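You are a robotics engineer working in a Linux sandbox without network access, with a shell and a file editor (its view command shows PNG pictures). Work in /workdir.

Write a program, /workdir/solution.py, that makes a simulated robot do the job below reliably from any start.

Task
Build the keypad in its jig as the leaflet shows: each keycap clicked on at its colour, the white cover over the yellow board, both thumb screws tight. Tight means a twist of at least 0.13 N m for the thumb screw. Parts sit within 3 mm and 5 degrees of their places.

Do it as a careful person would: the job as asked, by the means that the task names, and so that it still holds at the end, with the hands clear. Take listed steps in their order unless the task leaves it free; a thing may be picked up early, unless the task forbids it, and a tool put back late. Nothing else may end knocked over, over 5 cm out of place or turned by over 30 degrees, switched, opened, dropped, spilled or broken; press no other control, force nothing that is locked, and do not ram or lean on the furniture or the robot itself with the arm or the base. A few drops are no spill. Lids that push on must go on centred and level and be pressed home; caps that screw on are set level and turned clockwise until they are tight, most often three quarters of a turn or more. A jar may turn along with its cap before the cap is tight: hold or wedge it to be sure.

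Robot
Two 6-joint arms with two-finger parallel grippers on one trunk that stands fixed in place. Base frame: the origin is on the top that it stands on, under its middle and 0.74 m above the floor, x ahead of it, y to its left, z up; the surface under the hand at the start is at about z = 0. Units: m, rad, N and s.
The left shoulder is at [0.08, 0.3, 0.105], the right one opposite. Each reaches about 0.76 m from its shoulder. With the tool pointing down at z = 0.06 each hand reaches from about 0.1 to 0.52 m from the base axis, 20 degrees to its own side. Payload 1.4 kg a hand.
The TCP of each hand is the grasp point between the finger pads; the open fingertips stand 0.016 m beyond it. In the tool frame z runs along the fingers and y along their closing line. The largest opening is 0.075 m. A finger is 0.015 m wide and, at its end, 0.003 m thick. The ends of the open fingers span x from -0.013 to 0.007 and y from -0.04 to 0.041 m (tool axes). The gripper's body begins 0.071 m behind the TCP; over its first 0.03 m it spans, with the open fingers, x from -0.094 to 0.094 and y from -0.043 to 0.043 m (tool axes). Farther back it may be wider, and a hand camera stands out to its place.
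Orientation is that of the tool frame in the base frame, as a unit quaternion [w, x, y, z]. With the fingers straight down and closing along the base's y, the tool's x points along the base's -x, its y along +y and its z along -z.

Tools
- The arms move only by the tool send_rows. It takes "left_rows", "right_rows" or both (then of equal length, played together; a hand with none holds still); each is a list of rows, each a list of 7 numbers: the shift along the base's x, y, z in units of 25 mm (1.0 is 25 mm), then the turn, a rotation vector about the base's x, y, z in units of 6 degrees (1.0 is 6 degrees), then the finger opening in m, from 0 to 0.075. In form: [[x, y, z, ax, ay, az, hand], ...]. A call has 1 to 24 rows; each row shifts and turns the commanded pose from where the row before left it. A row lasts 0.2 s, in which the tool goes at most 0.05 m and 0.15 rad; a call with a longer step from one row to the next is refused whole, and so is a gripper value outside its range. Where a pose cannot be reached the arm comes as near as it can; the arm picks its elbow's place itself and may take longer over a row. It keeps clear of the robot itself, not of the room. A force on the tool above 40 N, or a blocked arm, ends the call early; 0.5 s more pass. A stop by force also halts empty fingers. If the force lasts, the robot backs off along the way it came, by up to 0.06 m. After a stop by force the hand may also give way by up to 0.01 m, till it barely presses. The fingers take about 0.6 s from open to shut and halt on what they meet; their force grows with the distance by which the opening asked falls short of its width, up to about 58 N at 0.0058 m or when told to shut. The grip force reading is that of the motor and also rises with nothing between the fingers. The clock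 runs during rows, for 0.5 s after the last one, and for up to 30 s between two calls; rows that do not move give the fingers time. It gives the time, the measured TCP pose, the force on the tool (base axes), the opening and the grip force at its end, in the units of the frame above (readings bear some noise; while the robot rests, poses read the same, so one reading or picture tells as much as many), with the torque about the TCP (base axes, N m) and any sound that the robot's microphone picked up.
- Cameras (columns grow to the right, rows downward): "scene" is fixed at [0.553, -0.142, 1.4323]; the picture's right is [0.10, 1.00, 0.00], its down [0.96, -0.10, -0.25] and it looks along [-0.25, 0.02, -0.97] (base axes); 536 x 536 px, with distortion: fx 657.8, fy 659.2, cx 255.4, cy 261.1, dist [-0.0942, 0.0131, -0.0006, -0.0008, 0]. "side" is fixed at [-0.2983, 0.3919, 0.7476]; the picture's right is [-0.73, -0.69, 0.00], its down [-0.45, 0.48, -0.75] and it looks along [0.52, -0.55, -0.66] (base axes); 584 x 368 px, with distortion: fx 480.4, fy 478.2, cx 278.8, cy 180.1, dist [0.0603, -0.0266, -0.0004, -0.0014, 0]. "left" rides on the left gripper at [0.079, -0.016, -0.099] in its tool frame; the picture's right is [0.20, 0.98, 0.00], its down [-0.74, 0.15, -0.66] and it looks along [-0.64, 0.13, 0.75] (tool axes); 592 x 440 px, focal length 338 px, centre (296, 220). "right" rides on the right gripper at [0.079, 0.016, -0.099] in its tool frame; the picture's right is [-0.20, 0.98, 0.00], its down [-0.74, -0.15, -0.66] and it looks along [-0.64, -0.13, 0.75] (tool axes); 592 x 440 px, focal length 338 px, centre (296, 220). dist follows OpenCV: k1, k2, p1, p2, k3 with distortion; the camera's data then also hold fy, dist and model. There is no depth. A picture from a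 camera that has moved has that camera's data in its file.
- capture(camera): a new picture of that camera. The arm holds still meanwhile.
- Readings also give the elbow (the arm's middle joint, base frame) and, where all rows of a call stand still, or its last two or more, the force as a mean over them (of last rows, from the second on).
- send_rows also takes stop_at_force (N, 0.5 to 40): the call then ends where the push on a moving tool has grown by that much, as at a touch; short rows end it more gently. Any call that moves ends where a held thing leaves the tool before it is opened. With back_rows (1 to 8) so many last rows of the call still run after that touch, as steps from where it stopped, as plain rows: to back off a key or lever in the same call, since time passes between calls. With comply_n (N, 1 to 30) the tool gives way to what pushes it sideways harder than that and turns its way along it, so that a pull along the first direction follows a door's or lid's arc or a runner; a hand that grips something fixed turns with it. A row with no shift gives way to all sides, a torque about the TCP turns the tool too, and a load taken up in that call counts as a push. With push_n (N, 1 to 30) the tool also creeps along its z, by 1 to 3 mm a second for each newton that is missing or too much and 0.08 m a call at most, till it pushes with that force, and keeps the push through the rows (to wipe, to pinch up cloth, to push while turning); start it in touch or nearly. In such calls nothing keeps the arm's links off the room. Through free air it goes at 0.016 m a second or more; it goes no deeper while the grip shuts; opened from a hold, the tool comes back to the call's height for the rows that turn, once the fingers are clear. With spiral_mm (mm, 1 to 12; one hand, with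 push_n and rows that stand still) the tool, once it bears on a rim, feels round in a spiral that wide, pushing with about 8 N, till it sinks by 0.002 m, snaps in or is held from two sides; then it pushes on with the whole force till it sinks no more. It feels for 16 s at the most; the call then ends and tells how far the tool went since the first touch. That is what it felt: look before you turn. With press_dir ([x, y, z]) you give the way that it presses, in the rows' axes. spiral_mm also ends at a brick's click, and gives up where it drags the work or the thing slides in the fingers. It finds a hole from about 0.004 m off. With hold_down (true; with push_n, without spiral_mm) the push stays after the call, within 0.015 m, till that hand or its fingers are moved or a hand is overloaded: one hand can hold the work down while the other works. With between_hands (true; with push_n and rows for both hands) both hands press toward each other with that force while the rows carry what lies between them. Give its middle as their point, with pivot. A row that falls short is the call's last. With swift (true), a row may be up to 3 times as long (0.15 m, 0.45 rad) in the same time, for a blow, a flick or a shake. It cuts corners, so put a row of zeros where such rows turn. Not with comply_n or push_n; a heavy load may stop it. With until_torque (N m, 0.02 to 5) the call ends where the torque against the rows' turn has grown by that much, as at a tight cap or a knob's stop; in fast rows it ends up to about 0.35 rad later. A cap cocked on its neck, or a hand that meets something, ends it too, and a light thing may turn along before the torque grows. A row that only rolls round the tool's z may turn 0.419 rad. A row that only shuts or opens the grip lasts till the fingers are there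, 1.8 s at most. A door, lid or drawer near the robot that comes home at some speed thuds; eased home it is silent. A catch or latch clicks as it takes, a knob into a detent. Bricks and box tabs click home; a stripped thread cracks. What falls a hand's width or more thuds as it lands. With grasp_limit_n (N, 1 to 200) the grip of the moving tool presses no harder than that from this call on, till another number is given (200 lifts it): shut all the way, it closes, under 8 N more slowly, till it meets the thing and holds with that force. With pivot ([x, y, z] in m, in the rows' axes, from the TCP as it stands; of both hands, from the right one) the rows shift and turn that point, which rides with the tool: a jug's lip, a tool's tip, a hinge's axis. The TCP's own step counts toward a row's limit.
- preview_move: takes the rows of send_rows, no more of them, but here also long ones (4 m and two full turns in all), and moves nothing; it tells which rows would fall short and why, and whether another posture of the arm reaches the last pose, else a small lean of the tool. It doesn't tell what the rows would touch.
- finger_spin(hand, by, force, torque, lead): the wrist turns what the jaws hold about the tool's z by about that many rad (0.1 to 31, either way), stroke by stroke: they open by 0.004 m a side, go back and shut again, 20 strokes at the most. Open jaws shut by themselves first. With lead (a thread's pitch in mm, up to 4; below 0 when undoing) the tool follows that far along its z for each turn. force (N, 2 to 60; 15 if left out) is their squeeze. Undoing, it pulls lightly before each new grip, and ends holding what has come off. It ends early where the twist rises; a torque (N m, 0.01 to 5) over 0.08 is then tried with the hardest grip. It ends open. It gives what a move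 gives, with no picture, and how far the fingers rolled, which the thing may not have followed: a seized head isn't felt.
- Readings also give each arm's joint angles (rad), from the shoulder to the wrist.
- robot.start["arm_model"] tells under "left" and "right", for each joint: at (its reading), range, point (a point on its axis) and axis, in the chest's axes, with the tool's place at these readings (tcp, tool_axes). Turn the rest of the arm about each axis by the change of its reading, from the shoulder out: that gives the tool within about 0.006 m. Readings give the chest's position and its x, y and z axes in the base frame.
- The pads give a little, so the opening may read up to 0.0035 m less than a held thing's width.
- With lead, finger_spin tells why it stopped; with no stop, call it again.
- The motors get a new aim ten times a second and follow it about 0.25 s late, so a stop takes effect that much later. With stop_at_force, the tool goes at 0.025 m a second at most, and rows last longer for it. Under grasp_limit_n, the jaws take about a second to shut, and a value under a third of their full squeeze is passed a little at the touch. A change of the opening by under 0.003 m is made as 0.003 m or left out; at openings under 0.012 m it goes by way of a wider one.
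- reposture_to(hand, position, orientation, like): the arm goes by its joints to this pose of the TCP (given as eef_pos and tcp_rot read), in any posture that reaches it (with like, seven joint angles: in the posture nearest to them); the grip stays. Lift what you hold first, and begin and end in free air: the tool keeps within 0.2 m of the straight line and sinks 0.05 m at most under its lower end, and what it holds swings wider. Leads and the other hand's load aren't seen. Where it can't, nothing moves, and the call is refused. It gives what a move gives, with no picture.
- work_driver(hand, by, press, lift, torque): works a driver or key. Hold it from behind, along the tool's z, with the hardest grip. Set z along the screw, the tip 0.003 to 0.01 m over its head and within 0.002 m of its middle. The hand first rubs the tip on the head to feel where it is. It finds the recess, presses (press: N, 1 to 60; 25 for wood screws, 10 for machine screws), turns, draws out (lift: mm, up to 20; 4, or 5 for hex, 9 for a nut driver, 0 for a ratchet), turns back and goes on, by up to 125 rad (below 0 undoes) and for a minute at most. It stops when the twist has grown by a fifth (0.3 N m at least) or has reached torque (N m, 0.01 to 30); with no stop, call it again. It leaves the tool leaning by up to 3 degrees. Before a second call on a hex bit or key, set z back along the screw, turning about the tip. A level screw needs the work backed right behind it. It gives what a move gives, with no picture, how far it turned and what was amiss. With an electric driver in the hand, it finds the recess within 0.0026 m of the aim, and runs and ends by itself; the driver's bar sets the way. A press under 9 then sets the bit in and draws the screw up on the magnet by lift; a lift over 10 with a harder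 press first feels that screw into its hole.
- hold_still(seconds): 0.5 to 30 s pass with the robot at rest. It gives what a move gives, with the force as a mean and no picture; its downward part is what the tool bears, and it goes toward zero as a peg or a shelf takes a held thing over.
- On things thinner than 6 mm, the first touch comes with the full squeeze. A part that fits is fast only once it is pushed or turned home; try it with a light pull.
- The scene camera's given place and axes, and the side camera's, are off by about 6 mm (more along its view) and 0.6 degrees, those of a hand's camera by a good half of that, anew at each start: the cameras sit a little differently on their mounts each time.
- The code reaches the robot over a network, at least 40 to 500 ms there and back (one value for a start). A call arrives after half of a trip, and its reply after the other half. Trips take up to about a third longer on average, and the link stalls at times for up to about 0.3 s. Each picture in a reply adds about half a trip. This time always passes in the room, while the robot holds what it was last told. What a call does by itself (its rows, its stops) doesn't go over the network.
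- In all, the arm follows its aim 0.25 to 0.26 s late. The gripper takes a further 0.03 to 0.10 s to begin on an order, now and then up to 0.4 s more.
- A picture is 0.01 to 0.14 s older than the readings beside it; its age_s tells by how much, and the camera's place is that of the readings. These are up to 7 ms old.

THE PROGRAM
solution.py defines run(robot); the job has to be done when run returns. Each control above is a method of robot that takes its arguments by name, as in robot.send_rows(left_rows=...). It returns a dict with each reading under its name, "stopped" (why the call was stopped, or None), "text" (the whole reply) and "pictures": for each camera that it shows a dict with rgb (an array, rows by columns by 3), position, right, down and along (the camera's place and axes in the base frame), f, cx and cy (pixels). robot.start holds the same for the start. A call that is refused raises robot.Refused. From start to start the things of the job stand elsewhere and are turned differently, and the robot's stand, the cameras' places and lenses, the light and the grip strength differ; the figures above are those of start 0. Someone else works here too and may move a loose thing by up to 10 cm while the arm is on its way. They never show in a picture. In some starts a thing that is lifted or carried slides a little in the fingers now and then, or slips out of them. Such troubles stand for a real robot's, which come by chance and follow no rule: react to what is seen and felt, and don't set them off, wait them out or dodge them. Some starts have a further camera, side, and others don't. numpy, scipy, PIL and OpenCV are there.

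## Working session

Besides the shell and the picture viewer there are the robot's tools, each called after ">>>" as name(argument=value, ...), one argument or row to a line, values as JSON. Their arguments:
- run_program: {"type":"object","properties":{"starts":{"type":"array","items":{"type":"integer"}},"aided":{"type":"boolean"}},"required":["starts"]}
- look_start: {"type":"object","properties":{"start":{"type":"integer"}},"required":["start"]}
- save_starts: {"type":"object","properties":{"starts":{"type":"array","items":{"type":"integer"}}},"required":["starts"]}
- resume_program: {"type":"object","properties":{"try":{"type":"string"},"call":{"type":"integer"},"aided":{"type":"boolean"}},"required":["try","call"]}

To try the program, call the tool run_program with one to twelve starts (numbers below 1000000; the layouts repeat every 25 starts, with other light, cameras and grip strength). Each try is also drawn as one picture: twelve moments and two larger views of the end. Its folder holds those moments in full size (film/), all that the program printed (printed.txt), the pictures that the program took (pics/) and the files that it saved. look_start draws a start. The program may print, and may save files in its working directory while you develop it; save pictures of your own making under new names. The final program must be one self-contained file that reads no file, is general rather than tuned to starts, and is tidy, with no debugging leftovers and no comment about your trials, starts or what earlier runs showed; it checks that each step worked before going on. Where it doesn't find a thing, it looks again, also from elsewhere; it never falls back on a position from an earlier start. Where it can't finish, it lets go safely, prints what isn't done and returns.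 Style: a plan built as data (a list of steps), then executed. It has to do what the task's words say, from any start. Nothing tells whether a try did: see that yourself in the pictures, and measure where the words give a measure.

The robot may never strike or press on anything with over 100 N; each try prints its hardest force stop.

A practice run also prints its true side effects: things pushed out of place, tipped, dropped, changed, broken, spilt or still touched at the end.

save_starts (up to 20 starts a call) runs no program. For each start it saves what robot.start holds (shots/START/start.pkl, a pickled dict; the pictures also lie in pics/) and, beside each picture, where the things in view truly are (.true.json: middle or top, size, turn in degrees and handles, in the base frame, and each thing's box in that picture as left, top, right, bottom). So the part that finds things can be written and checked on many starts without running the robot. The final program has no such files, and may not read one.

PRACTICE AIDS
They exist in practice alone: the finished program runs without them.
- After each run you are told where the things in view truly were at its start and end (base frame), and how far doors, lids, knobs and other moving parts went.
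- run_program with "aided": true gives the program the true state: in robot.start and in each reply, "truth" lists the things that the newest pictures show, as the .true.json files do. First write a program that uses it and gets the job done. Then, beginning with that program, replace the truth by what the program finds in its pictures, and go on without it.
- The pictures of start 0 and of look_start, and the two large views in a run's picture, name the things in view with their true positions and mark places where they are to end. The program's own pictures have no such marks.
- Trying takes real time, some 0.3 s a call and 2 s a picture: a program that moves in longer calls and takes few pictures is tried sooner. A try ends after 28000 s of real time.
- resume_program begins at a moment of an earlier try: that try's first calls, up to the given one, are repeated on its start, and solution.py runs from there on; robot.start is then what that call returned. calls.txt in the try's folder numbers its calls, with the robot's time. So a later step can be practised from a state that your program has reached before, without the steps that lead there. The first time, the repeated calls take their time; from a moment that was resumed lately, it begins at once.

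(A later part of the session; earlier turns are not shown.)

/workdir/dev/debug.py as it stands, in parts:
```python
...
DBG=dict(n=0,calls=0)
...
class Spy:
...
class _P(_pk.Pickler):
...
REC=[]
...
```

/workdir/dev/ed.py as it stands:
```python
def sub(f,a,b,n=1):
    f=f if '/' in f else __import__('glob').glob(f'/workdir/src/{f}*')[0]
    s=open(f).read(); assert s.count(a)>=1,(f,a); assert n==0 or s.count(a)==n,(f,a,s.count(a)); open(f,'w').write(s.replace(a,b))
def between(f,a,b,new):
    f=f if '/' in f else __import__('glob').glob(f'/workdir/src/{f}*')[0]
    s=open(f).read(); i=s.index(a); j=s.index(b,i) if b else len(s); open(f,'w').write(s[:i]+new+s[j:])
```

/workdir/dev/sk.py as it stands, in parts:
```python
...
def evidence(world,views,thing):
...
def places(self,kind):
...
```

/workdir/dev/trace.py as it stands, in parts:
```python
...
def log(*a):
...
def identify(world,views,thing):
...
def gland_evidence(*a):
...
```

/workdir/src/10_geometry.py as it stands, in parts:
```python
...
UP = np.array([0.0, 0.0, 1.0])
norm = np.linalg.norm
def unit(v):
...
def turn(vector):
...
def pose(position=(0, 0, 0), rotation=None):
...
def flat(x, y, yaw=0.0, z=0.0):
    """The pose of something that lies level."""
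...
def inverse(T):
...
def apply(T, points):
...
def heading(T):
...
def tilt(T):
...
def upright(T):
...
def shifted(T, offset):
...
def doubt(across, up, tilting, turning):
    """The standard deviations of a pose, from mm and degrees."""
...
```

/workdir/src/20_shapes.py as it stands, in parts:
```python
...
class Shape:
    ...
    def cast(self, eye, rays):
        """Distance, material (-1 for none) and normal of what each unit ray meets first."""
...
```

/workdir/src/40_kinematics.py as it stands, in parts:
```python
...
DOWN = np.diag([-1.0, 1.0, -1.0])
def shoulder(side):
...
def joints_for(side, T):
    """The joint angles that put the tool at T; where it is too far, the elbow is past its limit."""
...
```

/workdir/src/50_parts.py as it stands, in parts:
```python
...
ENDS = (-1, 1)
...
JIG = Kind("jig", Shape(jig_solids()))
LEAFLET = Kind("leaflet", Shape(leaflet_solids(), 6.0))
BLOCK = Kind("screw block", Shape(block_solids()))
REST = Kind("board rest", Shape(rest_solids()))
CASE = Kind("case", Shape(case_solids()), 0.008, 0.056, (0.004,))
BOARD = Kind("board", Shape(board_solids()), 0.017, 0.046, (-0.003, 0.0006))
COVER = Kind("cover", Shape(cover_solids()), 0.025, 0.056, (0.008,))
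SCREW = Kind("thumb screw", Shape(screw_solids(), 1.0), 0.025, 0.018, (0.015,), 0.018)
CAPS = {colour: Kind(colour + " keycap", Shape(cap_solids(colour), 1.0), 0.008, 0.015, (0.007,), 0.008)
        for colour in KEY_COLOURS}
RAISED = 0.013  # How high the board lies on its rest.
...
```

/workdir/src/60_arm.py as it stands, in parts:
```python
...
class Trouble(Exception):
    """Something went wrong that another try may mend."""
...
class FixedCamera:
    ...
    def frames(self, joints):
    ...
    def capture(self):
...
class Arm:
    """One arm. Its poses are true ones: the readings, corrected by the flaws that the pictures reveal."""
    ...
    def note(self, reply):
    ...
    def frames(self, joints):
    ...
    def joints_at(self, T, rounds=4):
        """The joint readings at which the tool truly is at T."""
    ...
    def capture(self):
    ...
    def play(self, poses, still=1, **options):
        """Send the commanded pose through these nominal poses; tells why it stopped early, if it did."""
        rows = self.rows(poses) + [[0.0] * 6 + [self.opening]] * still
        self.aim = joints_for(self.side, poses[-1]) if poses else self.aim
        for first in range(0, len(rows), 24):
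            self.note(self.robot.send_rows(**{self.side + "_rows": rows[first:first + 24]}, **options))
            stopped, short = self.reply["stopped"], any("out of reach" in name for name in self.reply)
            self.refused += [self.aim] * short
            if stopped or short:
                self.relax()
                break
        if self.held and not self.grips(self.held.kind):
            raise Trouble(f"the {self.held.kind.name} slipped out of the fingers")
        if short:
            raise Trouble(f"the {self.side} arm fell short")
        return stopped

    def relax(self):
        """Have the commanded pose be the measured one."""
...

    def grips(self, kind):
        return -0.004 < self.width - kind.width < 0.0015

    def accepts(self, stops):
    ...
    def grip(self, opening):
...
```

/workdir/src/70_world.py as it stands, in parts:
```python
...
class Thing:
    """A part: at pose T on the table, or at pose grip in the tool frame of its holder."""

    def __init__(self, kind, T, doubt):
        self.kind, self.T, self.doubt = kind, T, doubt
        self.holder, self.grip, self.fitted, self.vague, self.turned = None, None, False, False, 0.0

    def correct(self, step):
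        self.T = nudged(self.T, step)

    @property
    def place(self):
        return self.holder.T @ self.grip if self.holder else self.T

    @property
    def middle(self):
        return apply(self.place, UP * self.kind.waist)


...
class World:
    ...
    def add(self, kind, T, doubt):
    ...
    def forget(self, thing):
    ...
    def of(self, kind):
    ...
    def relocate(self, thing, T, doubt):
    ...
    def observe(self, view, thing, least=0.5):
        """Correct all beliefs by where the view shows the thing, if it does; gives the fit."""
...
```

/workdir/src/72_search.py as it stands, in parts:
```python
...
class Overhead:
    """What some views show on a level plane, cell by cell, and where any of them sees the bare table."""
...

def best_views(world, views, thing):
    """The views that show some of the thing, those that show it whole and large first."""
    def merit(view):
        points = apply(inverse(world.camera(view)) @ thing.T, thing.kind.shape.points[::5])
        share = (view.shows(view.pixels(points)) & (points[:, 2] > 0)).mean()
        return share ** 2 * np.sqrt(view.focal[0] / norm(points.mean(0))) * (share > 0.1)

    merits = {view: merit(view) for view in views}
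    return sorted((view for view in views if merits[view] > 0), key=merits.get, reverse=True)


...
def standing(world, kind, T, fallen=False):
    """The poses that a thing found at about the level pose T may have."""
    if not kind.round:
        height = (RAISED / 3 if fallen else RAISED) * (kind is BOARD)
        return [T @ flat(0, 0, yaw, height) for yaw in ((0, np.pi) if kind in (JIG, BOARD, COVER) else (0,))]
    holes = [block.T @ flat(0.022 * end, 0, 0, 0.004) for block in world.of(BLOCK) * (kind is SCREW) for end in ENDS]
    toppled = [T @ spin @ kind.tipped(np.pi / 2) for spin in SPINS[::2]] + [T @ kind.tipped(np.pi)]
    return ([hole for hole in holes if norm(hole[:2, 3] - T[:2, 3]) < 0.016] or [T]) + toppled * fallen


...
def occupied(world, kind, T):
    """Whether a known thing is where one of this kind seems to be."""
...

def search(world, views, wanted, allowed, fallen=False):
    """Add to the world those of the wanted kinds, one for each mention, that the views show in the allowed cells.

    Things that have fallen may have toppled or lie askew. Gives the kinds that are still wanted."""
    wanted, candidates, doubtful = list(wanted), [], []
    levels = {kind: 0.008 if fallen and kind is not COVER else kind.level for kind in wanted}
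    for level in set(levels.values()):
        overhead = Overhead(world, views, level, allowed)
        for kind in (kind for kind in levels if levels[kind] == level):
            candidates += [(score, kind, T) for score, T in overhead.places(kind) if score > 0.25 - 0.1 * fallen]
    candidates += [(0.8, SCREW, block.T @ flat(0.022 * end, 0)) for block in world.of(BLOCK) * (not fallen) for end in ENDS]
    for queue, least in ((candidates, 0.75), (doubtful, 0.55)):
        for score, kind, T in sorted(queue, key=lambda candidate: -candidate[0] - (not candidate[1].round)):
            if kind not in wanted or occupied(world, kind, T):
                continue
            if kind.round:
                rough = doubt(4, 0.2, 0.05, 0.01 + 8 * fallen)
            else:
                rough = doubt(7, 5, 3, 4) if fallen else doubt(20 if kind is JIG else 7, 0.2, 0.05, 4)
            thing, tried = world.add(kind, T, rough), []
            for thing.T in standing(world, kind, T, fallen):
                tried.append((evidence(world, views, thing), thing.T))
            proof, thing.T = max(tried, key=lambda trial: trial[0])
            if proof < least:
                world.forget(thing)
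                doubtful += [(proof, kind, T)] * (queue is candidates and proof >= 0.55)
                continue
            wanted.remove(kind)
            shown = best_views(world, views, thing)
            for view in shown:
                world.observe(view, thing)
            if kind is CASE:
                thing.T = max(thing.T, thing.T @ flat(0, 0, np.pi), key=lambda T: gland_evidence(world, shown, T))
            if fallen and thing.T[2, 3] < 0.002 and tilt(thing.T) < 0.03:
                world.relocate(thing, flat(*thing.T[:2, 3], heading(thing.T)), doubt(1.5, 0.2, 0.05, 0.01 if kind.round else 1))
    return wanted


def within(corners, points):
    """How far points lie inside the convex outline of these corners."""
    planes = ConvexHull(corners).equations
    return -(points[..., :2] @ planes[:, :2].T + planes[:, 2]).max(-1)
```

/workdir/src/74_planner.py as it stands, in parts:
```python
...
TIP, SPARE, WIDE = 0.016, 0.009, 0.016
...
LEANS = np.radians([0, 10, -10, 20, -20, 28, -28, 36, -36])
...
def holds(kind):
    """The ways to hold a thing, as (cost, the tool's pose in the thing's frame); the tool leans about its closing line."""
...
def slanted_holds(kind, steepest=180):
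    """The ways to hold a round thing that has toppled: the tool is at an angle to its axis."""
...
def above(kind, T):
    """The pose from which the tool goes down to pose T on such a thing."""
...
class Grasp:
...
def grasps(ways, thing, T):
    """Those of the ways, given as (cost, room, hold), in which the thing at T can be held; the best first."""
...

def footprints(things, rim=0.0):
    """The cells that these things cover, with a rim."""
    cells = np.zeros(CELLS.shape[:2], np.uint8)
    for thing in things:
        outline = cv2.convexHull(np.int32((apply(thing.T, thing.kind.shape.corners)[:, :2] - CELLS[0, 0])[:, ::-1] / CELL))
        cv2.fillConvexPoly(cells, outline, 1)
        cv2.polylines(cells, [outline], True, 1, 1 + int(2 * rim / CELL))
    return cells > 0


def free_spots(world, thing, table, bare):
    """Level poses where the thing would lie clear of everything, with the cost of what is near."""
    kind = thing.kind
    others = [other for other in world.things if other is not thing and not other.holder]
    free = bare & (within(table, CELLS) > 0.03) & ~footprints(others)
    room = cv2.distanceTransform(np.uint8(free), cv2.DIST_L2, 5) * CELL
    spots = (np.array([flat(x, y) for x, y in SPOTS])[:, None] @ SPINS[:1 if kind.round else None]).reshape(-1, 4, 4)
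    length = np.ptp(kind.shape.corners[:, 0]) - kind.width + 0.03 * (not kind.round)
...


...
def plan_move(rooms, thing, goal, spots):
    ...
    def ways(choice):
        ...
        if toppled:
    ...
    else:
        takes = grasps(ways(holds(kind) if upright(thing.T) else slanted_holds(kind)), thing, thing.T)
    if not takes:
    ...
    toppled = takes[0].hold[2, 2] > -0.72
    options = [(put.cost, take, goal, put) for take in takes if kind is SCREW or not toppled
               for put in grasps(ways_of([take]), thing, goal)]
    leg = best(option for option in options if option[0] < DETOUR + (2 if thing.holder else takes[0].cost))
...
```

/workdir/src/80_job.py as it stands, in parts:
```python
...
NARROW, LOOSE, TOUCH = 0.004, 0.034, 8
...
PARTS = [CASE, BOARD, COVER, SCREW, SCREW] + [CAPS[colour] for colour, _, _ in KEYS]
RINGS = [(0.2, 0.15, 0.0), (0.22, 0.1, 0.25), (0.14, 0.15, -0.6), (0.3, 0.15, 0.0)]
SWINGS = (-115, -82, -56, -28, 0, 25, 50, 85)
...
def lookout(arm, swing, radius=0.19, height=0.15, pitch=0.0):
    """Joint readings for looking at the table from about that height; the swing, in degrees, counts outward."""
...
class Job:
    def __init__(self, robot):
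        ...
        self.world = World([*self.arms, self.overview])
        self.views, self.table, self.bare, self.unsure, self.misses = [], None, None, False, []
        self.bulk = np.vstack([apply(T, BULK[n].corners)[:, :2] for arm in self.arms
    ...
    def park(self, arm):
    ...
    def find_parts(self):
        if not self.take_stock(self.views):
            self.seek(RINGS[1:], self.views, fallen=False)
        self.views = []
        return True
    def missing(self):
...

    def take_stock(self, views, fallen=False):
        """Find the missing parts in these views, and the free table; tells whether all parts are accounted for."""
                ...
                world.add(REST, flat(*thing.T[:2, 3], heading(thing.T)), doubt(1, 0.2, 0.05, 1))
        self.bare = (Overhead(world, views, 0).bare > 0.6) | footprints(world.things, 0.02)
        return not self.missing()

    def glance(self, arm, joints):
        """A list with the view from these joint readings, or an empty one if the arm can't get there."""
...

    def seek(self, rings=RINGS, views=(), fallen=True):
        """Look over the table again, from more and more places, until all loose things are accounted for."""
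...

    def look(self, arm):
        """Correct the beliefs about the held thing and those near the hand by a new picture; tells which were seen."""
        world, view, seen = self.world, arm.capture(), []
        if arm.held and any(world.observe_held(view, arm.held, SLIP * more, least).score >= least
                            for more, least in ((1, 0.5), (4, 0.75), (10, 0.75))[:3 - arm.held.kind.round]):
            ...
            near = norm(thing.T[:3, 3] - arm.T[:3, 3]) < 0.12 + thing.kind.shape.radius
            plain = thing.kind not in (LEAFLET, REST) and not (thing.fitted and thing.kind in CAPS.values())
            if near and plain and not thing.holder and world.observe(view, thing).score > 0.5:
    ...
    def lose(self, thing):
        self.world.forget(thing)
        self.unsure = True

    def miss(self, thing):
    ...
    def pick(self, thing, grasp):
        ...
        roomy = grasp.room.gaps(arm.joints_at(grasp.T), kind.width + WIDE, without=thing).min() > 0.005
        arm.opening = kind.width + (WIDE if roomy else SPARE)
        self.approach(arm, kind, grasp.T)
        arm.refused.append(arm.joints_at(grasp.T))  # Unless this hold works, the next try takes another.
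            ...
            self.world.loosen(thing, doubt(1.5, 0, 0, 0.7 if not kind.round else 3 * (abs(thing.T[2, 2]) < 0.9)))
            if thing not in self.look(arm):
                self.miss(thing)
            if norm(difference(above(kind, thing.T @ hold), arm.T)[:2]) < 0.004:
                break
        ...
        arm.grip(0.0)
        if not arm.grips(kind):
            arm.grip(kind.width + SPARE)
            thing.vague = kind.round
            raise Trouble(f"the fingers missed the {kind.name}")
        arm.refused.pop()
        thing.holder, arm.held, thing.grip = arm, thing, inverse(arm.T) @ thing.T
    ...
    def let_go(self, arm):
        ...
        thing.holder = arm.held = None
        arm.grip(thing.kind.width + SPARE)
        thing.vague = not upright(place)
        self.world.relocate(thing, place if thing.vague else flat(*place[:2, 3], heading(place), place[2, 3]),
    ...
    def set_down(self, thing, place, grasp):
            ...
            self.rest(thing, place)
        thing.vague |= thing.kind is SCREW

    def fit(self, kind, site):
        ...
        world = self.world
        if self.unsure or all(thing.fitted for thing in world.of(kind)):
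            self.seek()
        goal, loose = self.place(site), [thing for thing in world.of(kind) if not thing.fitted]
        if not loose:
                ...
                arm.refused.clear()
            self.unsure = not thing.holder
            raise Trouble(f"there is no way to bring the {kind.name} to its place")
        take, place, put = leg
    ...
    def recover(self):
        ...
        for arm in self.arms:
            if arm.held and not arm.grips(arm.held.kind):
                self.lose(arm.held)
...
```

```bash
cd /workdir/dev; cat > _e.py <<'E'
from ed import *
s=open('../src/74_planner.py').read(); i=s.index('def footprints('); j=s.index('def free_spots(')
fp=s[i:j]; open('../src/74_planner.py','w').write(s[:i]+s[j:])
sub('72','def best_views(',fp+'''def surface(world, places):
    """The height of the known things' tops at these places."""
    eye, heights = 100 * UP, np.zeros(len(places))
    rays = unit(np.c_[places, heights] - eye)
    for shape, into in ((thing.kind.shape, inverse(thing.T)) for thing in world.things if not thing.holder):
        heights = np.maximum(heights, 100 + rays[:, 2] * shape.cast(apply(into, eye), rays @ into[:3, :3].T)[0])
    return heights


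def resting(world, kind, T):
    """The pose in which a long thing comes to rest on what lies under it at the level pose T."""
    half = kind.shape.corners.max(0)
    grid = np.mgrid[-half[0]:half[0]:81j, -half[1]:half[1]:19j, 0:1].reshape(3, -1).T
    grid[:, 2] = surface(world, apply(T, grid)[:, :2])
    *normal, offset = max((plane for plane in ConvexHull(np.vstack([grid, -UP])).equations if plane[2] > 0.1),
                          key=lambda plane: plane[3] / plane[2])
    return T @ pose(-UP * offset / normal[2], turn(np.cross(UP, normal)))


def strays(world, views, kind, allowed):
    return []


def best_views(''')
sub('72','''        height = (RAISED / 3 if fallen else RAISED) * (kind is BOARD)
        return [T @ flat(0, 0, yaw, height) for yaw in ((0, np.pi) if kind in (JIG, BOARD, COVER) else (0,))]
''','''        T = resting(world, kind, T) if fallen else shifted(T, UP * RAISED * (kind is BOARD))
        return [T @ flat(0, 0, yaw) for yaw in ((0, np.pi) if kind in (JIG, BOARD, COVER) else (0,))]
''')
between('72','def search(world','def within(','''def search(world, views, wanted, allowed, fallen=False):
    """Add to the world those of the wanted kinds, one for each mention, that the views show in the allowed cells.

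    Things that have fallen may have toppled or lie askew on others. Gives the kinds that are still wanted."""
    wanted, candidates, doubtful = list(wanted), [], []
    levels = {kind: 0.008 if fallen and kind is not COVER else kind.level for kind in wanted}
    free = allowed & ~footprints(thing for thing in world.things if not thing.holder and thing.kind is not REST)
    for level in set(levels.values()):
        overhead = Overhead(world, views, level, free)
        for kind in (kind for kind in levels if levels[kind] == level):
            candidates += [(score, kind, T) for score, T in overhead.places(kind) if score > 0.25 - 0.1 * fallen]
    for kind in (kind for kind in levels if fallen and not kind.round):
        candidates += [(score, kind, T) for score, T in strays(world, views, kind, allowed)]
    candidates += [(0.8, SCREW, block.T @ flat(0.022 * end, 0)) for block in world.of(BLOCK) * (not fallen) for end in ENDS]
    for queue, least in ((candidates, 0.75), (doubtful, 0.55)):
        for score, kind, T in sorted(queue, key=lambda candidate: -candidate[0] - (not candidate[1].round)):
            if kind not in wanted or (kind.round or not fallen) and occupied(world, kind, T):
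                continue
            if kind.round:
                rough = doubt(4, 0.2, 0.05, 0.01 + 8 * fallen)
            else:
                rough = doubt(7, 5, 5, 4) if fallen else doubt(20 if kind is JIG else 7, 0.2, 0.05, 4)
            poses, thing, tried = standing(world, kind, T, fallen), world.add(kind, T, rough), []
            for thing.T in poses:
                tried.append((evidence(world, views, thing), thing.T))
            proof, thing.T = max(tried, key=lambda trial: trial[0])
            if proof < least:
                world.forget(thing)
                doubtful += [(proof, kind, T)] * (queue is candidates and proof >= 0.55)
                continue
            wanted.remove(kind)
            shown = best_views(world, views, thing)
            for view in shown:
                world.observe(view, thing)
            if kind is CASE:
                thing.T = max(thing.T, thing.T @ flat(0, 0, np.pi), key=lambda T: gland_evidence(world, shown, T))
            if fallen and thing.T[2, 3] < 0.002 and tilt(thing.T) < 0.03:
                world.relocate(thing, flat(*thing.T[:2, 3], heading(thing.T)), doubt(1.5, 0.2, 0.05, 0.01 if kind.round else 1))
    return wanted


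''')
sub('70','''    """A part: at pose T on the table, or at pose grip in the tool frame of its holder."""
''','''    """A part: at pose T on the table, or at pose grip in the tool frame of its holder.

    A vague one may have toppled. Of a stray one, which has fallen onto other things, only the middle is known."""
''')
sub('70','''        self.holder, self.grip, self.fitted, self.vague, self.turned = None, None, False, False, 0.0
''','''        self.holder, self.grip, self.turned = None, None, 0.0
        self.fitted = self.vague = self.stray = False
''')
sub('60','''    def grips(self, kind):
        return -0.004 < self.width - kind.width < 0.0015
''','''    def grips(self, thing):
        least, most = (-0.0018, 0.01) if thing.stray else (-0.004, 0.0015)
        return least < self.width - thing.kind.width < most
''')
sub('60','not self.grips(self.held.kind)','not self.grips(self.held)')
sub('80','not arm.grips(arm.held.kind)','not arm.grips(arm.held)')
sub('80','''        if not arm.grips(kind):
            arm.grip(kind.width + SPARE)
            thing.vague = kind.round
            raise Trouble(f"the fingers missed the {kind.name}")
''','''        if not arm.grips(thing):
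            arm.grip(opening)
            if thing.stray:
                self.miss(thing)
            thing.vague = kind.round
            raise Trouble(f"the fingers missed the {kind.name}")
''')
sub('80','''        arm.opening = kind.width + (WIDE if roomy else SPARE)
''','''        arm.opening = opening = kind.width + (WIDE if roomy else SPARE)
''')
sub('80','''            if thing not in self.look(arm):
                self.miss(thing)
''','''            if thing not in self.look(arm) and not thing.stray:
                self.miss(thing)
''')
sub('80','''            self.unsure = True
            raise Trouble(f"the fingers met something on''','''            self.unsure = T[:2, 3]
            raise Trouble(f"the fingers met something on''')
sub('80','''            self.unsure = True
            raise Trouble(f"something lies''','''            self.unsure = thing.middle[:2]
            raise Trouble(f"something lies''')
sub('80','''        self.world.forget(thing)
        self.unsure = True
''','''        self.unsure = thing.middle[:2]
        self.world.forget(thing)
''')
sub('80','''            self.unsure = not thing.holder
''','''            self.unsure = None if thing.holder else thing.middle[:2]
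''')
sub('80','''        if self.unsure or all(thing.fitted for thing in world.of(kind)):
            self.seek()
''','''        if self.unsure is not None or all(thing.fitted for thing in world.of(kind)):
            self.seek()
''')
sub('80','''self.views, self.table, self.bare, self.unsure, self.misses = [], None, None, False, []''',
'''self.views, self.table, self.bare, self.misses = [], None, False, []
        self.unsure = None  # A place where things may not be as believed.''')
sub('80','''plain = thing.kind not in (LEAFLET, REST) and not (thing.fitted and thing.kind in CAPS.values())''',
'''plain = thing.kind not in (LEAFLET, REST) and not (thing.stray or thing.fitted and thing.kind in CAPS.values())''')
sub('80','''        if arm.held and any(world''','''        if arm.held and not arm.held.stray and any(world''')
sub('80','''        thing.vague |= thing.kind is SCREW
''','''        thing.vague, thing.stray = thing.vague or thing.stray or thing.kind is SCREW, False
''')
sub('80','''        arm.grip(thing.kind.width + SPARE)
        thing.vague = not''','''        arm.grip(max(thing.kind.width, arm.width) + SPARE)
        thing.vague = not''')
sub('80','''            self.seek(RINGS[1:], self.views, fallen=False)
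''','''            self.seek(self.views, fallen=False)
''')
sub('80','''        self.bare = (Overhead(world, views, 0).bare > 0.6) | footprints(world.things, 0.02)
''','''        self.bare |= (Overhead(world, views, 0).bare > 0.6) | footprints(world.things, 0.02)
''')
between('80','    def seek(self','    def look(self','''    def circle(self, place, height):
        """Views of a place from up to three sides, with the tool that high over it."""
        views = []
        for arm in sorted(self.arms, key=lambda arm: norm(place - shoulder(arm.side)[:2])):
            arm.opening = 0.0 if arm.held else NARROW if height > 0.08 else LOOSE
            facing = flat(*place, np.arctan2(*(place - shoulder(arm.side)[:2])[::-1]), height)
            for roll in np.radians([105, 0, -105, -55, 55]):
                poses = (facing @ pose(rotation=turn((0, -lean, 0)) @ DOWN) @ flat(0, 0, roll) for lean in LEANS)
                views += next(filter(None, (self.glance(arm, arm.joints_at(T)) for T in poses)), [])
                if len(views) == 3:
                    return views
        return views

    def sweep(self, ring, swings=SWINGS):
        """Views from all round the arms' feet, and from above."""
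        views = []
        for arm in self.arms:
            arm.opening = 0.0 if arm.held else NARROW
            for swing in swings:
                views += self.glance(arm, lookout(arm, swing, *ring))
            self.park(arm)
        return views + [self.overview.capture()]

    def rounds(self, fallen):
        """Lists of views from more and more places, each with how clearly a stray part has to show by then."""
        if self.unsure is not None:
            yield self.circle(self.unsure, 0.125), 2.0
        if fallen:
            yield self.sweep(RINGS[0], SWINGS[1:-1]), 2.0
            jig = self.world.of(JIG)[0].T
            yield [view for end in ENDS for view in self.circle(apply(jig, (0.08 * end, 0, 0))[:2], 0.11)], 0.5
        for ring in RINGS[1:]:
            yield self.sweep(ring), 0.3 if fallen else 2.0

    def seek(self, views=(), fallen=True):
        """Look over the table again until all loose things are accounted for."""
        world, views = self.world, list(views)
        for more, least in self.rounds(fallen):
            views += more
            bare = Overhead(world, views, 0).bare > 0.6
            for thing in [thing for thing in world.things if thing.kind in (*PARTS, BLOCK) and not (thing.fitted or thing.holder)]:
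                if thing.stray or bare[footprints([thing])].mean() > 0.4 and evidence(world, views, thing) < 0.5:
                    world.forget(thing)
            if self.take_stock(views, fallen, least):
                break
        self.unsure = None

    def inspect(self, thing):
        """Look at a round thing from several sides, to tell how it stands or lies."""
        views, thing.vague = self.circle(thing.middle[:2], 0.065), False
        if views and identify(self.world, views, thing) < 0.6:
            self.miss(thing)

''')
sub('80','''    def take_stock(self, views, fallen=False):''','''    def take_stock(self, views, fallen=False, least=2.0):''')
sub('80','''        self.bare |= (Overhead''','''        for kind in (kind for kind in self.missing() if kind.round and least < 1):
            for score, T in strays(world, views, kind, allowed)[:1]:
                if score > least:
                    world.add(kind, shifted(T, -UP * (kind.waist + 0.002)), doubt(1, 1, 0.05, 0.01)).stray = True
        self.bare |= (Overhead''')
sub('74','''takes = grasps(ways(holds(kind) if upright(thing.T) else slanted_holds(kind)), thing, thing.T)''',
'''takes = grasps(ways(slanted_holds(kind) if kind.round and not upright(thing.T) else holds(kind)), thing, thing.T)''')
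sub('74','''for take in takes if kind is SCREW or not toppled
''','''for take in takes if not thing.stray and (kind is SCREW or not toppled)
''')
E
python3 _e.py; cat > drop.py <<'E'
# ---- dev only: lets go of parts over the jig on purpose, to practise the recovery
RNG=np.random.default_rng(1); DROP=dict(left=0,mode='jig')
_play2=Arm.play
def _dp(self,poses,still=1,**o):
    job=DBG.get('job')
    if DROP['left']>0 and self.held and not self.held.stray and not o and len(poses)>3 and upright(self.held.place):
        jig=job.world.of(JIG)[0].T; kind=self.held.kind
        P=np.array([apply(inverse(jig),(self.frames(joints_for(self.side,T))[-1]@self.held.grip)[:3,3]) for T in poses])
        lim=(0.13,0.035) if kind.round else (0.2,0.08)
        on=(abs(P[:,:2])<lim).all(1); off=~(abs(P[:,:2])<(0.25,0.12)).all(1)
        ok=np.flatnonzero((on if DROP['mode']=='jig' else off)&(np.arange(len(P))>=1)&(np.arange(len(P))<23))
        if len(ok) and norm(P[0,:2]-P[-1,:2])>0.05:
            k=max(1,int(RNG.choice(ok))-1); DROP['left']-=1
            rows=[list(r) for r in self.rows(poses[:k+2])][:23]
            for r in rows[-2:]: r[6]=min(0.075,kind.width+0.025)
            rows+=[[0.0]*6+[min(0.075,kind.width+0.025)]]
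            self.note(self.robot.send_rows(**{self.side+'_rows':rows})); self.note(self.robot.send_rows(**{self.side+'_rows':[[0.0]*7]*2}))
            self.relax(); REC.append(dict(side=self.side,q0=self.joints,a0=self.aim,q=self.joints,aim=self.aim,o={},n=0,call=DBG['calls'],want=None))
            log('DROPPED',kind.name,DROP['mode'],P[k]*1e3); DROP['kind']=kind
            raise Trouble('slipped on purpose')
    return _play2(self,poses,still,**o)
Arm.play=_dp
def _truths(job):
    tr=job.robot.truth; tr=tr['things'] if isinstance(tr,dict) else tr
    return tr or []
SEEN={}
_cap2=Spy.__getattr__
def _cap3(s,k):
    f=_cap2(s,k)
    def g(**kw):
        o=f(**kw)
        if k=='capture' and 'job' in DBG: SEEN[DBG['calls']]=_truths(DBG['job'])
        return o
    return g
Spy.__getattr__=_cap3
def _true_strays(world,views,kind):
    key={'case':'keypad case','board':'keypad board','cover':'keypad cover'}.get(kind.name,kind.name); out=[]
    for v in views:
        for t in SEEN.get(getattr(v,'n',-1),[]):
            c=np.array(t['centre'])
            if key in t['name'] and not any(norm(c-o['centre'])<0.005 for o in out) and not (kind.round and any(norm(k.middle[:2]-c[:2])<0.012 for k in world.of(kind))): out.append(t)
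    return out
_stock=Job.take_stock
def _ts(self,views,fallen=False,least=2.0):
    if fallen and self.missing():
        for k in set(self.missing()): log('LOST',k.name,[(t['centre'],t['yaw'],t['tilt']) for t in _true_strays(self.world,views,k)])
        with open(f'seek{DBG["calls"]:04d}.pkl','wb') as f:
            _P(f).dump((self,[(v.eye,v.joints,getattr(v,'n',-1),np.packbits(v.free>0)) for v in views],least,{k.name:_true_strays(self.world,views,k) for k in self.missing()}))
    return _stock(self,views,fallen,least)
Job.take_stock=_ts
def _stub(world,views,kind,allowed):
    off=np.mean([0*UP]+[np.array(t['centre'])*(1,1,0)-world.of(CASE)[0].T[:3,3]*(1,1,0)-world.of(CASE)[0].T[:3,0]*0.0065 for t in _true_strays(world,views,CASE)[:1] if world.of(CASE)]*50,0)
    return [(0.9,flat(*(np.array(t['centre'])-off)[:2],np.radians(t['yaw']),t['centre'][2]*kind.round)@flat(-0.0065*(kind is CASE),0)) for t in _true_strays(world,views,kind)]
if not STRAYS_REAL: strays=_stub
_co=Job.carry_out
def _co2(self,skill,args):
    if skill.__name__=='fit':
        kind=args[0]; n=DROP['n']=DROP.get('n',0)+1
        if n==1: globals()['RNG']=np.random.default_rng(int(abs(self.world.of(JIG)[0].T[1,3])*1e6))
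        DROP['left'],DROP['mode']=SCHEME(kind,n)
    else: DROP['left']=0
    return _co(self,skill,args)
Job.carry_out=_co2
E
cat > dropcfg.py <<'E'
STRAYS_REAL=False
def SCHEME(kind,n):
    if kind is BOARD: return 1,('jig' if RNG.random()<0.7 else 'table')
    if not kind.round: return 1,'jig'
    return int(RNG.random()<(0.8 if kind is SCREW else 0.4)),'jig'
DBG['cap']=1000
E
sed -i "s/_wrapm(Job,'take_stock',None,lambda s,r,\*v: log('STOCK missing',\[k.name for k in s.missing()\],\*\[f'\\\\n      {t.kind.name} {fmt(t.T)}' for t in s.world.things if not t.fitted\]))/_wrapm(Job,'take_stock',lambda s,*v:DBG.update(known=list(s.world.things)),lambda s,r,*v: log('STOCK missing',[k.name for k in s.missing()],*[f'| {t.kind.name} {fmt(t.T)}'+' STRAY'*t.stray for t in s.world.things if t not in DBG['known']]))/" trace.py; grep -n take_stock trace.py | cut -c1-150; cd ..; dev/mk.sh dev/debug.py dev/trace.py dev/dropcfg.py dev/drop.py dev/run1.py; cd dev; cat t25.py | head -30; python3 t25.py 25 26 27 | cut -c1-300
```

```text
71:_wrapm(Job,'take_stock',lambda s,*v:DBG.update(known=list(s.world.things)),lambda s,r,*v: log('STOCK missing',[k.name for k in s.missing()],*[f'| {
import sys,time; sys.path.insert(0,'/workdir/dev')
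from sv import *
f=lambda T:f'({T[0,3]*1e3:.0f},{T[1,3]*1e3:.0f},{T[2,3]*1e3:.0f},{np.degrees(heading(T)):.0f})'
verbose='v' in sys.argv
LOG=[]
import base as _b
_ev=_b.evidence
def _e(w,v,t):
    r=_ev(w,v,t); LOG.append((t.kind.name,round(r,2),t.T[:2,3].copy())); return r
_b.evidence=_e
os.makedirs('/workdir/dev/worlds',exist_ok=True)
for n in [int(a) for a in sys.argv[1:] if a.isdigit()] or starts():
    r,arms,cam,w,allv,truth=load(n); P=lambda v:posture_of(v.eye.side,link_frames(v.eye.side,v.joints)[-1])
    views=allv[:3]+[v for v in allv[3:] if v.joints is None or (P(v)[1]<0.225 and P(v)[2]>0.135)]
    for e in (*arms.values(),cam): e.hue=table_hue(w,[v for v in views if v.eye is e])
    t0=time.time(); LOG.clear(); miss=[]
    table=Overhead(w,views,0).table(); miss+=search(w,views,[JIG],within(table,CELLS)>0.02)
    o=Overhead(w,views,0); table=o.table(); on=within(table,CELLS)>0.02
    ls,T=o.leaflet(w.of(JIG)[0]); w.add(LEAFLET,T,doubt(5,0.2,0.05,1))
    for wanted in ([CASE,BOARD,COVER,BLOCK],[SCREW]*2+[*CAPS.values()]*2): left=search(w,views,wanted,on); miss+=left
    first=[k.name for k in miss if k is not BLOCK]
    if first: miss=search(w,allv,[k for k in miss if k is not BLOCK],on)
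    out=[]; pairs=[]
    for t in w.things:
        c=[q for q in truth if q['name'].endswith({'case':'keypad case','board':'keypad board'}.get(t.kind.name,t.kind.name))]
        if c: Q=apply(t.T,(0.0065*(t.kind is CASE),0,0)); pairs.append((t,Q[:2],min(c,key=lambda q:norm(Q[:2]-q['centre'][:2]))))
    A=np.array([p[1] for p in pairs]); B=np.array([p[2]['centre'][:2] for p in pairs]); ok=norm(A-B,axis=1)<0.03; a0,b0=A[ok].mean(0),B[ok].mean(0)
    th=np.arctan2(((A[ok]-a0)[:,0]*(B[ok]-b0)[:,1]-(A[ok]-a0)[:,1]*(B[ok]-b0)[:,0]).sum(),((A[ok]-a0)*(B[ok]-b0)).sum()); R=turn(UP*th)[:2,:2]
    for t,Q,q in pairs:
        e=norm(R@(Q-a0)+b0-q['centre'][:2])*1e3; dy=0 if t.kind.round else np.degrees(wrap(heading(t.T)+th-np.radians(q['yaw'])))
25 1st [] MISS [] leaflet ERR 7mm -1d screws [0.9, 0.94] false [] caps<.85 []
26 1st ['black keycap'] MISS ['black keycap'] screws [0.98, 0.94] false [0.23] caps<.85 [0.0, 0.54, 0.0, 0.23, 0.0, 0.11, 0.0, 0.0, 0.0, 0.23, 0.0, 0.25, 0.0, 0.11]
27 1st [] MISS [] screws [0.93, 0.95] false [] caps<.85 []
```

```bash
cd /workdir; wc -l src/*; cat dev/drop.py dev/dropcfg.py dev/run1.py dev/mk.sh
```

```text
    12 src/00_head.py
    87 src/10_geometry.py
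    91 src/20_shapes.py
   182 src/30_vision.py
    60 src/40_kinematics.py
   150 src/50_parts.py
   220 src/60_arm.py
   143 src/70_world.py
   279 src/72_search.py
   276 src/74_planner.py
   502 src/80_job.py
    10 src/90_run.py
  2012 total
# ---- dev only: lets go of parts over the jig on purpose, to practise the recovery
RNG=np.random.default_rng(1); DROP=dict(left=0,mode='jig')
_play2=Arm.play
def _dp(self,poses,still=1,**o):
    job=DBG.get('job')
    if DROP['left']>0 and self.held and not self.held.stray and not o and len(poses)>3 and upright(self.held.place):
        jig=job.world.of(JIG)[0].T; kind=self.held.kind
        P=np.array([apply(inverse(jig),(self.frames(joints_for(self.side,T))[-1]@self.held.grip)[:3,3]) for T in poses])
        lim=(0.13,0.035) if kind.round else (0.2,0.08)
        on=(abs(P[:,:2])<lim).all(1); off=~(abs(P[:,:2])<(0.25,0.12)).all(1)
        ok=np.flatnonzero((on if DROP['mode']=='jig' else off)&(np.arange(len(P))>=1)&(np.arange(len(P))<23))
        if len(ok) and norm(P[0,:2]-P[-1,:2])>0.05:
            k=max(1,int(RNG.choice(ok))-1); DROP['left']-=1
            rows=[list(r) for r in self.rows(poses[:k+2])][:23]
            for r in rows[-2:]: r[6]=min(0.075,kind.width+0.025)
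            rows+=[[0.0]*6+[min(0.075,kind.width+0.025)]]
            self.note(self.robot.send_rows(**{self.side+'_rows':rows})); self.note(self.robot.send_rows(**{self.side+'_rows':[[0.0]*7]*2}))
            self.relax(); REC.append(dict(side=self.side,q0=self.joints,a0=self.aim,q=self.joints,aim=self.aim,o={},n=0,call=DBG['calls'],want=None))
            log('DROPPED',kind.name,DROP['mode'],P[k]*1e3); DROP['kind']=kind
            raise Trouble('slipped on purpose')
    return _play2(self,poses,still,**o)
Arm.play=_dp
def _truths(job):
    tr=job.robot.truth; tr=tr['things'] if isinstance(tr,dict) else tr
    return tr or []
SEEN={}
_cap2=Spy.__getattr__
def _cap3(s,k):
    f=_cap2(s,k)
    def g(**kw):
        o=f(**kw)
        if k=='capture' and 'job' in DBG: SEEN[DBG['calls']]=_truths(DBG['job'])
        return o
    return g
Spy.__getattr__=_cap3
def _true_strays(world,views,kind):
    key={'case':'keypad case','board':'keypad board','cover':'keypad cover'}.get(kind.name,kind.name); out=[]
    for v in views:
        for t in SEEN.get(getattr(v,'n',-1),[]):
            c=np.array(t['centre'])
            if key in t['name'] and not any(norm(c-o['centre'])<0.005 for o in out) and not (kind.round and any(norm(k.middle[:2]-c[:2])<0.012 for k in world.of(kind))): out.append(t)
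    return out
_stock=Job.take_stock
def _ts(self,views,fallen=False,least=2.0):
    if fallen and self.missing():
        for k in set(self.missing()): log('LOST',k.name,[(t['centre'],t['yaw'],t['tilt']) for t in _true_strays(self.world,views,k)])
        with open(f'seek{DBG["calls"]:04d}.pkl','wb') as f:
            _P(f).dump((self,[(v.eye,v.joints,getattr(v,'n',-1),np.packbits(v.free>0)) for v in views],least,{k.name:_true_strays(self.world,views,k) for k in self.missing()}))
    return _stock(self,views,fallen,least)
Job.take_stock=_ts
def _stub(world,views,kind,allowed):
    off=np.mean([0*UP]+[np.array(t['centre'])*(1,1,0)-world.of(CASE)[0].T[:3,3]*(1,1,0)-world.of(CASE)[0].T[:3,0]*0.0065 for t in _true_strays(world,views,CASE)[:1] if world.of(CASE)]*50,0)
    return [(0.9,flat(*(np.array(t['centre'])-off)[:2],np.radians(t['yaw']),t['centre'][2]*kind.round)@flat(-0.0065*(kind is CASE),0)) for t in _true_strays(world,views,kind)]
if not STRAYS_REAL: strays=_stub
_co=Job.carry_out
def _co2(self,skill,args):
    if skill.__name__=='fit':
        kind=args[0]; n=DROP['n']=DROP.get('n',0)+1
        if n==1: globals()['RNG']=np.random.default_rng(int(abs(self.world.of(JIG)[0].T[1,3])*1e6))
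        DROP['left'],DROP['mode']=SCHEME(kind,n)
    else: DROP['left']=0
    return _co(self,skill,args)
Job.carry_out=_co2
STRAYS_REAL=False
def SCHEME(kind,n):
    if kind is BOARD: return 1,('jig' if RNG.random()<0.7 else 'table')
    if not kind.round: return 1,'jig'
    return int(RNG.random()<(0.8 if kind is SCREW else 0.4)),'jig'
DBG['cap']=1000
def run(robot):
    import traceback,resource
    RES=None
    SKIP=()
    job,first=load_ck(robot,*RES) if RES else (Job(Spy(robot)),0)
    DBG['job']=job
    for n,(name,skill,args) in list(enumerate(PLAN))[first:]:
        if any(s in name for s in SKIP): continue
        t0=_time.process_time(); log('STEP',name); DBG['quiet']=n<3; done=False
        try:
            done=job.carry_out(getattr(Job,skill.__name__),args)
            if not done: log('GIVE UP'); job.give_up()
        except Exception as e: log(traceback.format_exc()); print('EXC',repr(e))
        if not done: print('FAILED',name); break
        with open(f'ck{DBG["calls"]:04d}.pkl','wb') as f: _P(f).dump((job,n+1))
        log('CK',f'cpu {_time.process_time()-t0:.0f} clock {DBG.get("clock")}')
    print('calls',DBG['calls'],'cpu',int(_time.process_time()),'MB',resource.getrusage(0).ru_maxrss//1000)
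_rec=Job.recover
def _r(self):
    import sys; log('TROUBLE',sys.exc_info()[1]); DBG['quiet']=False; return _rec(self)
Job.recover=_r
#!/bin/bash
# usage: mk.sh body.py  -> solution.py from the src parts plus a body
cd /workdir; cat src/[0-8]*.py "$@" > solution.py; python3 -m py_compile solution.py
```

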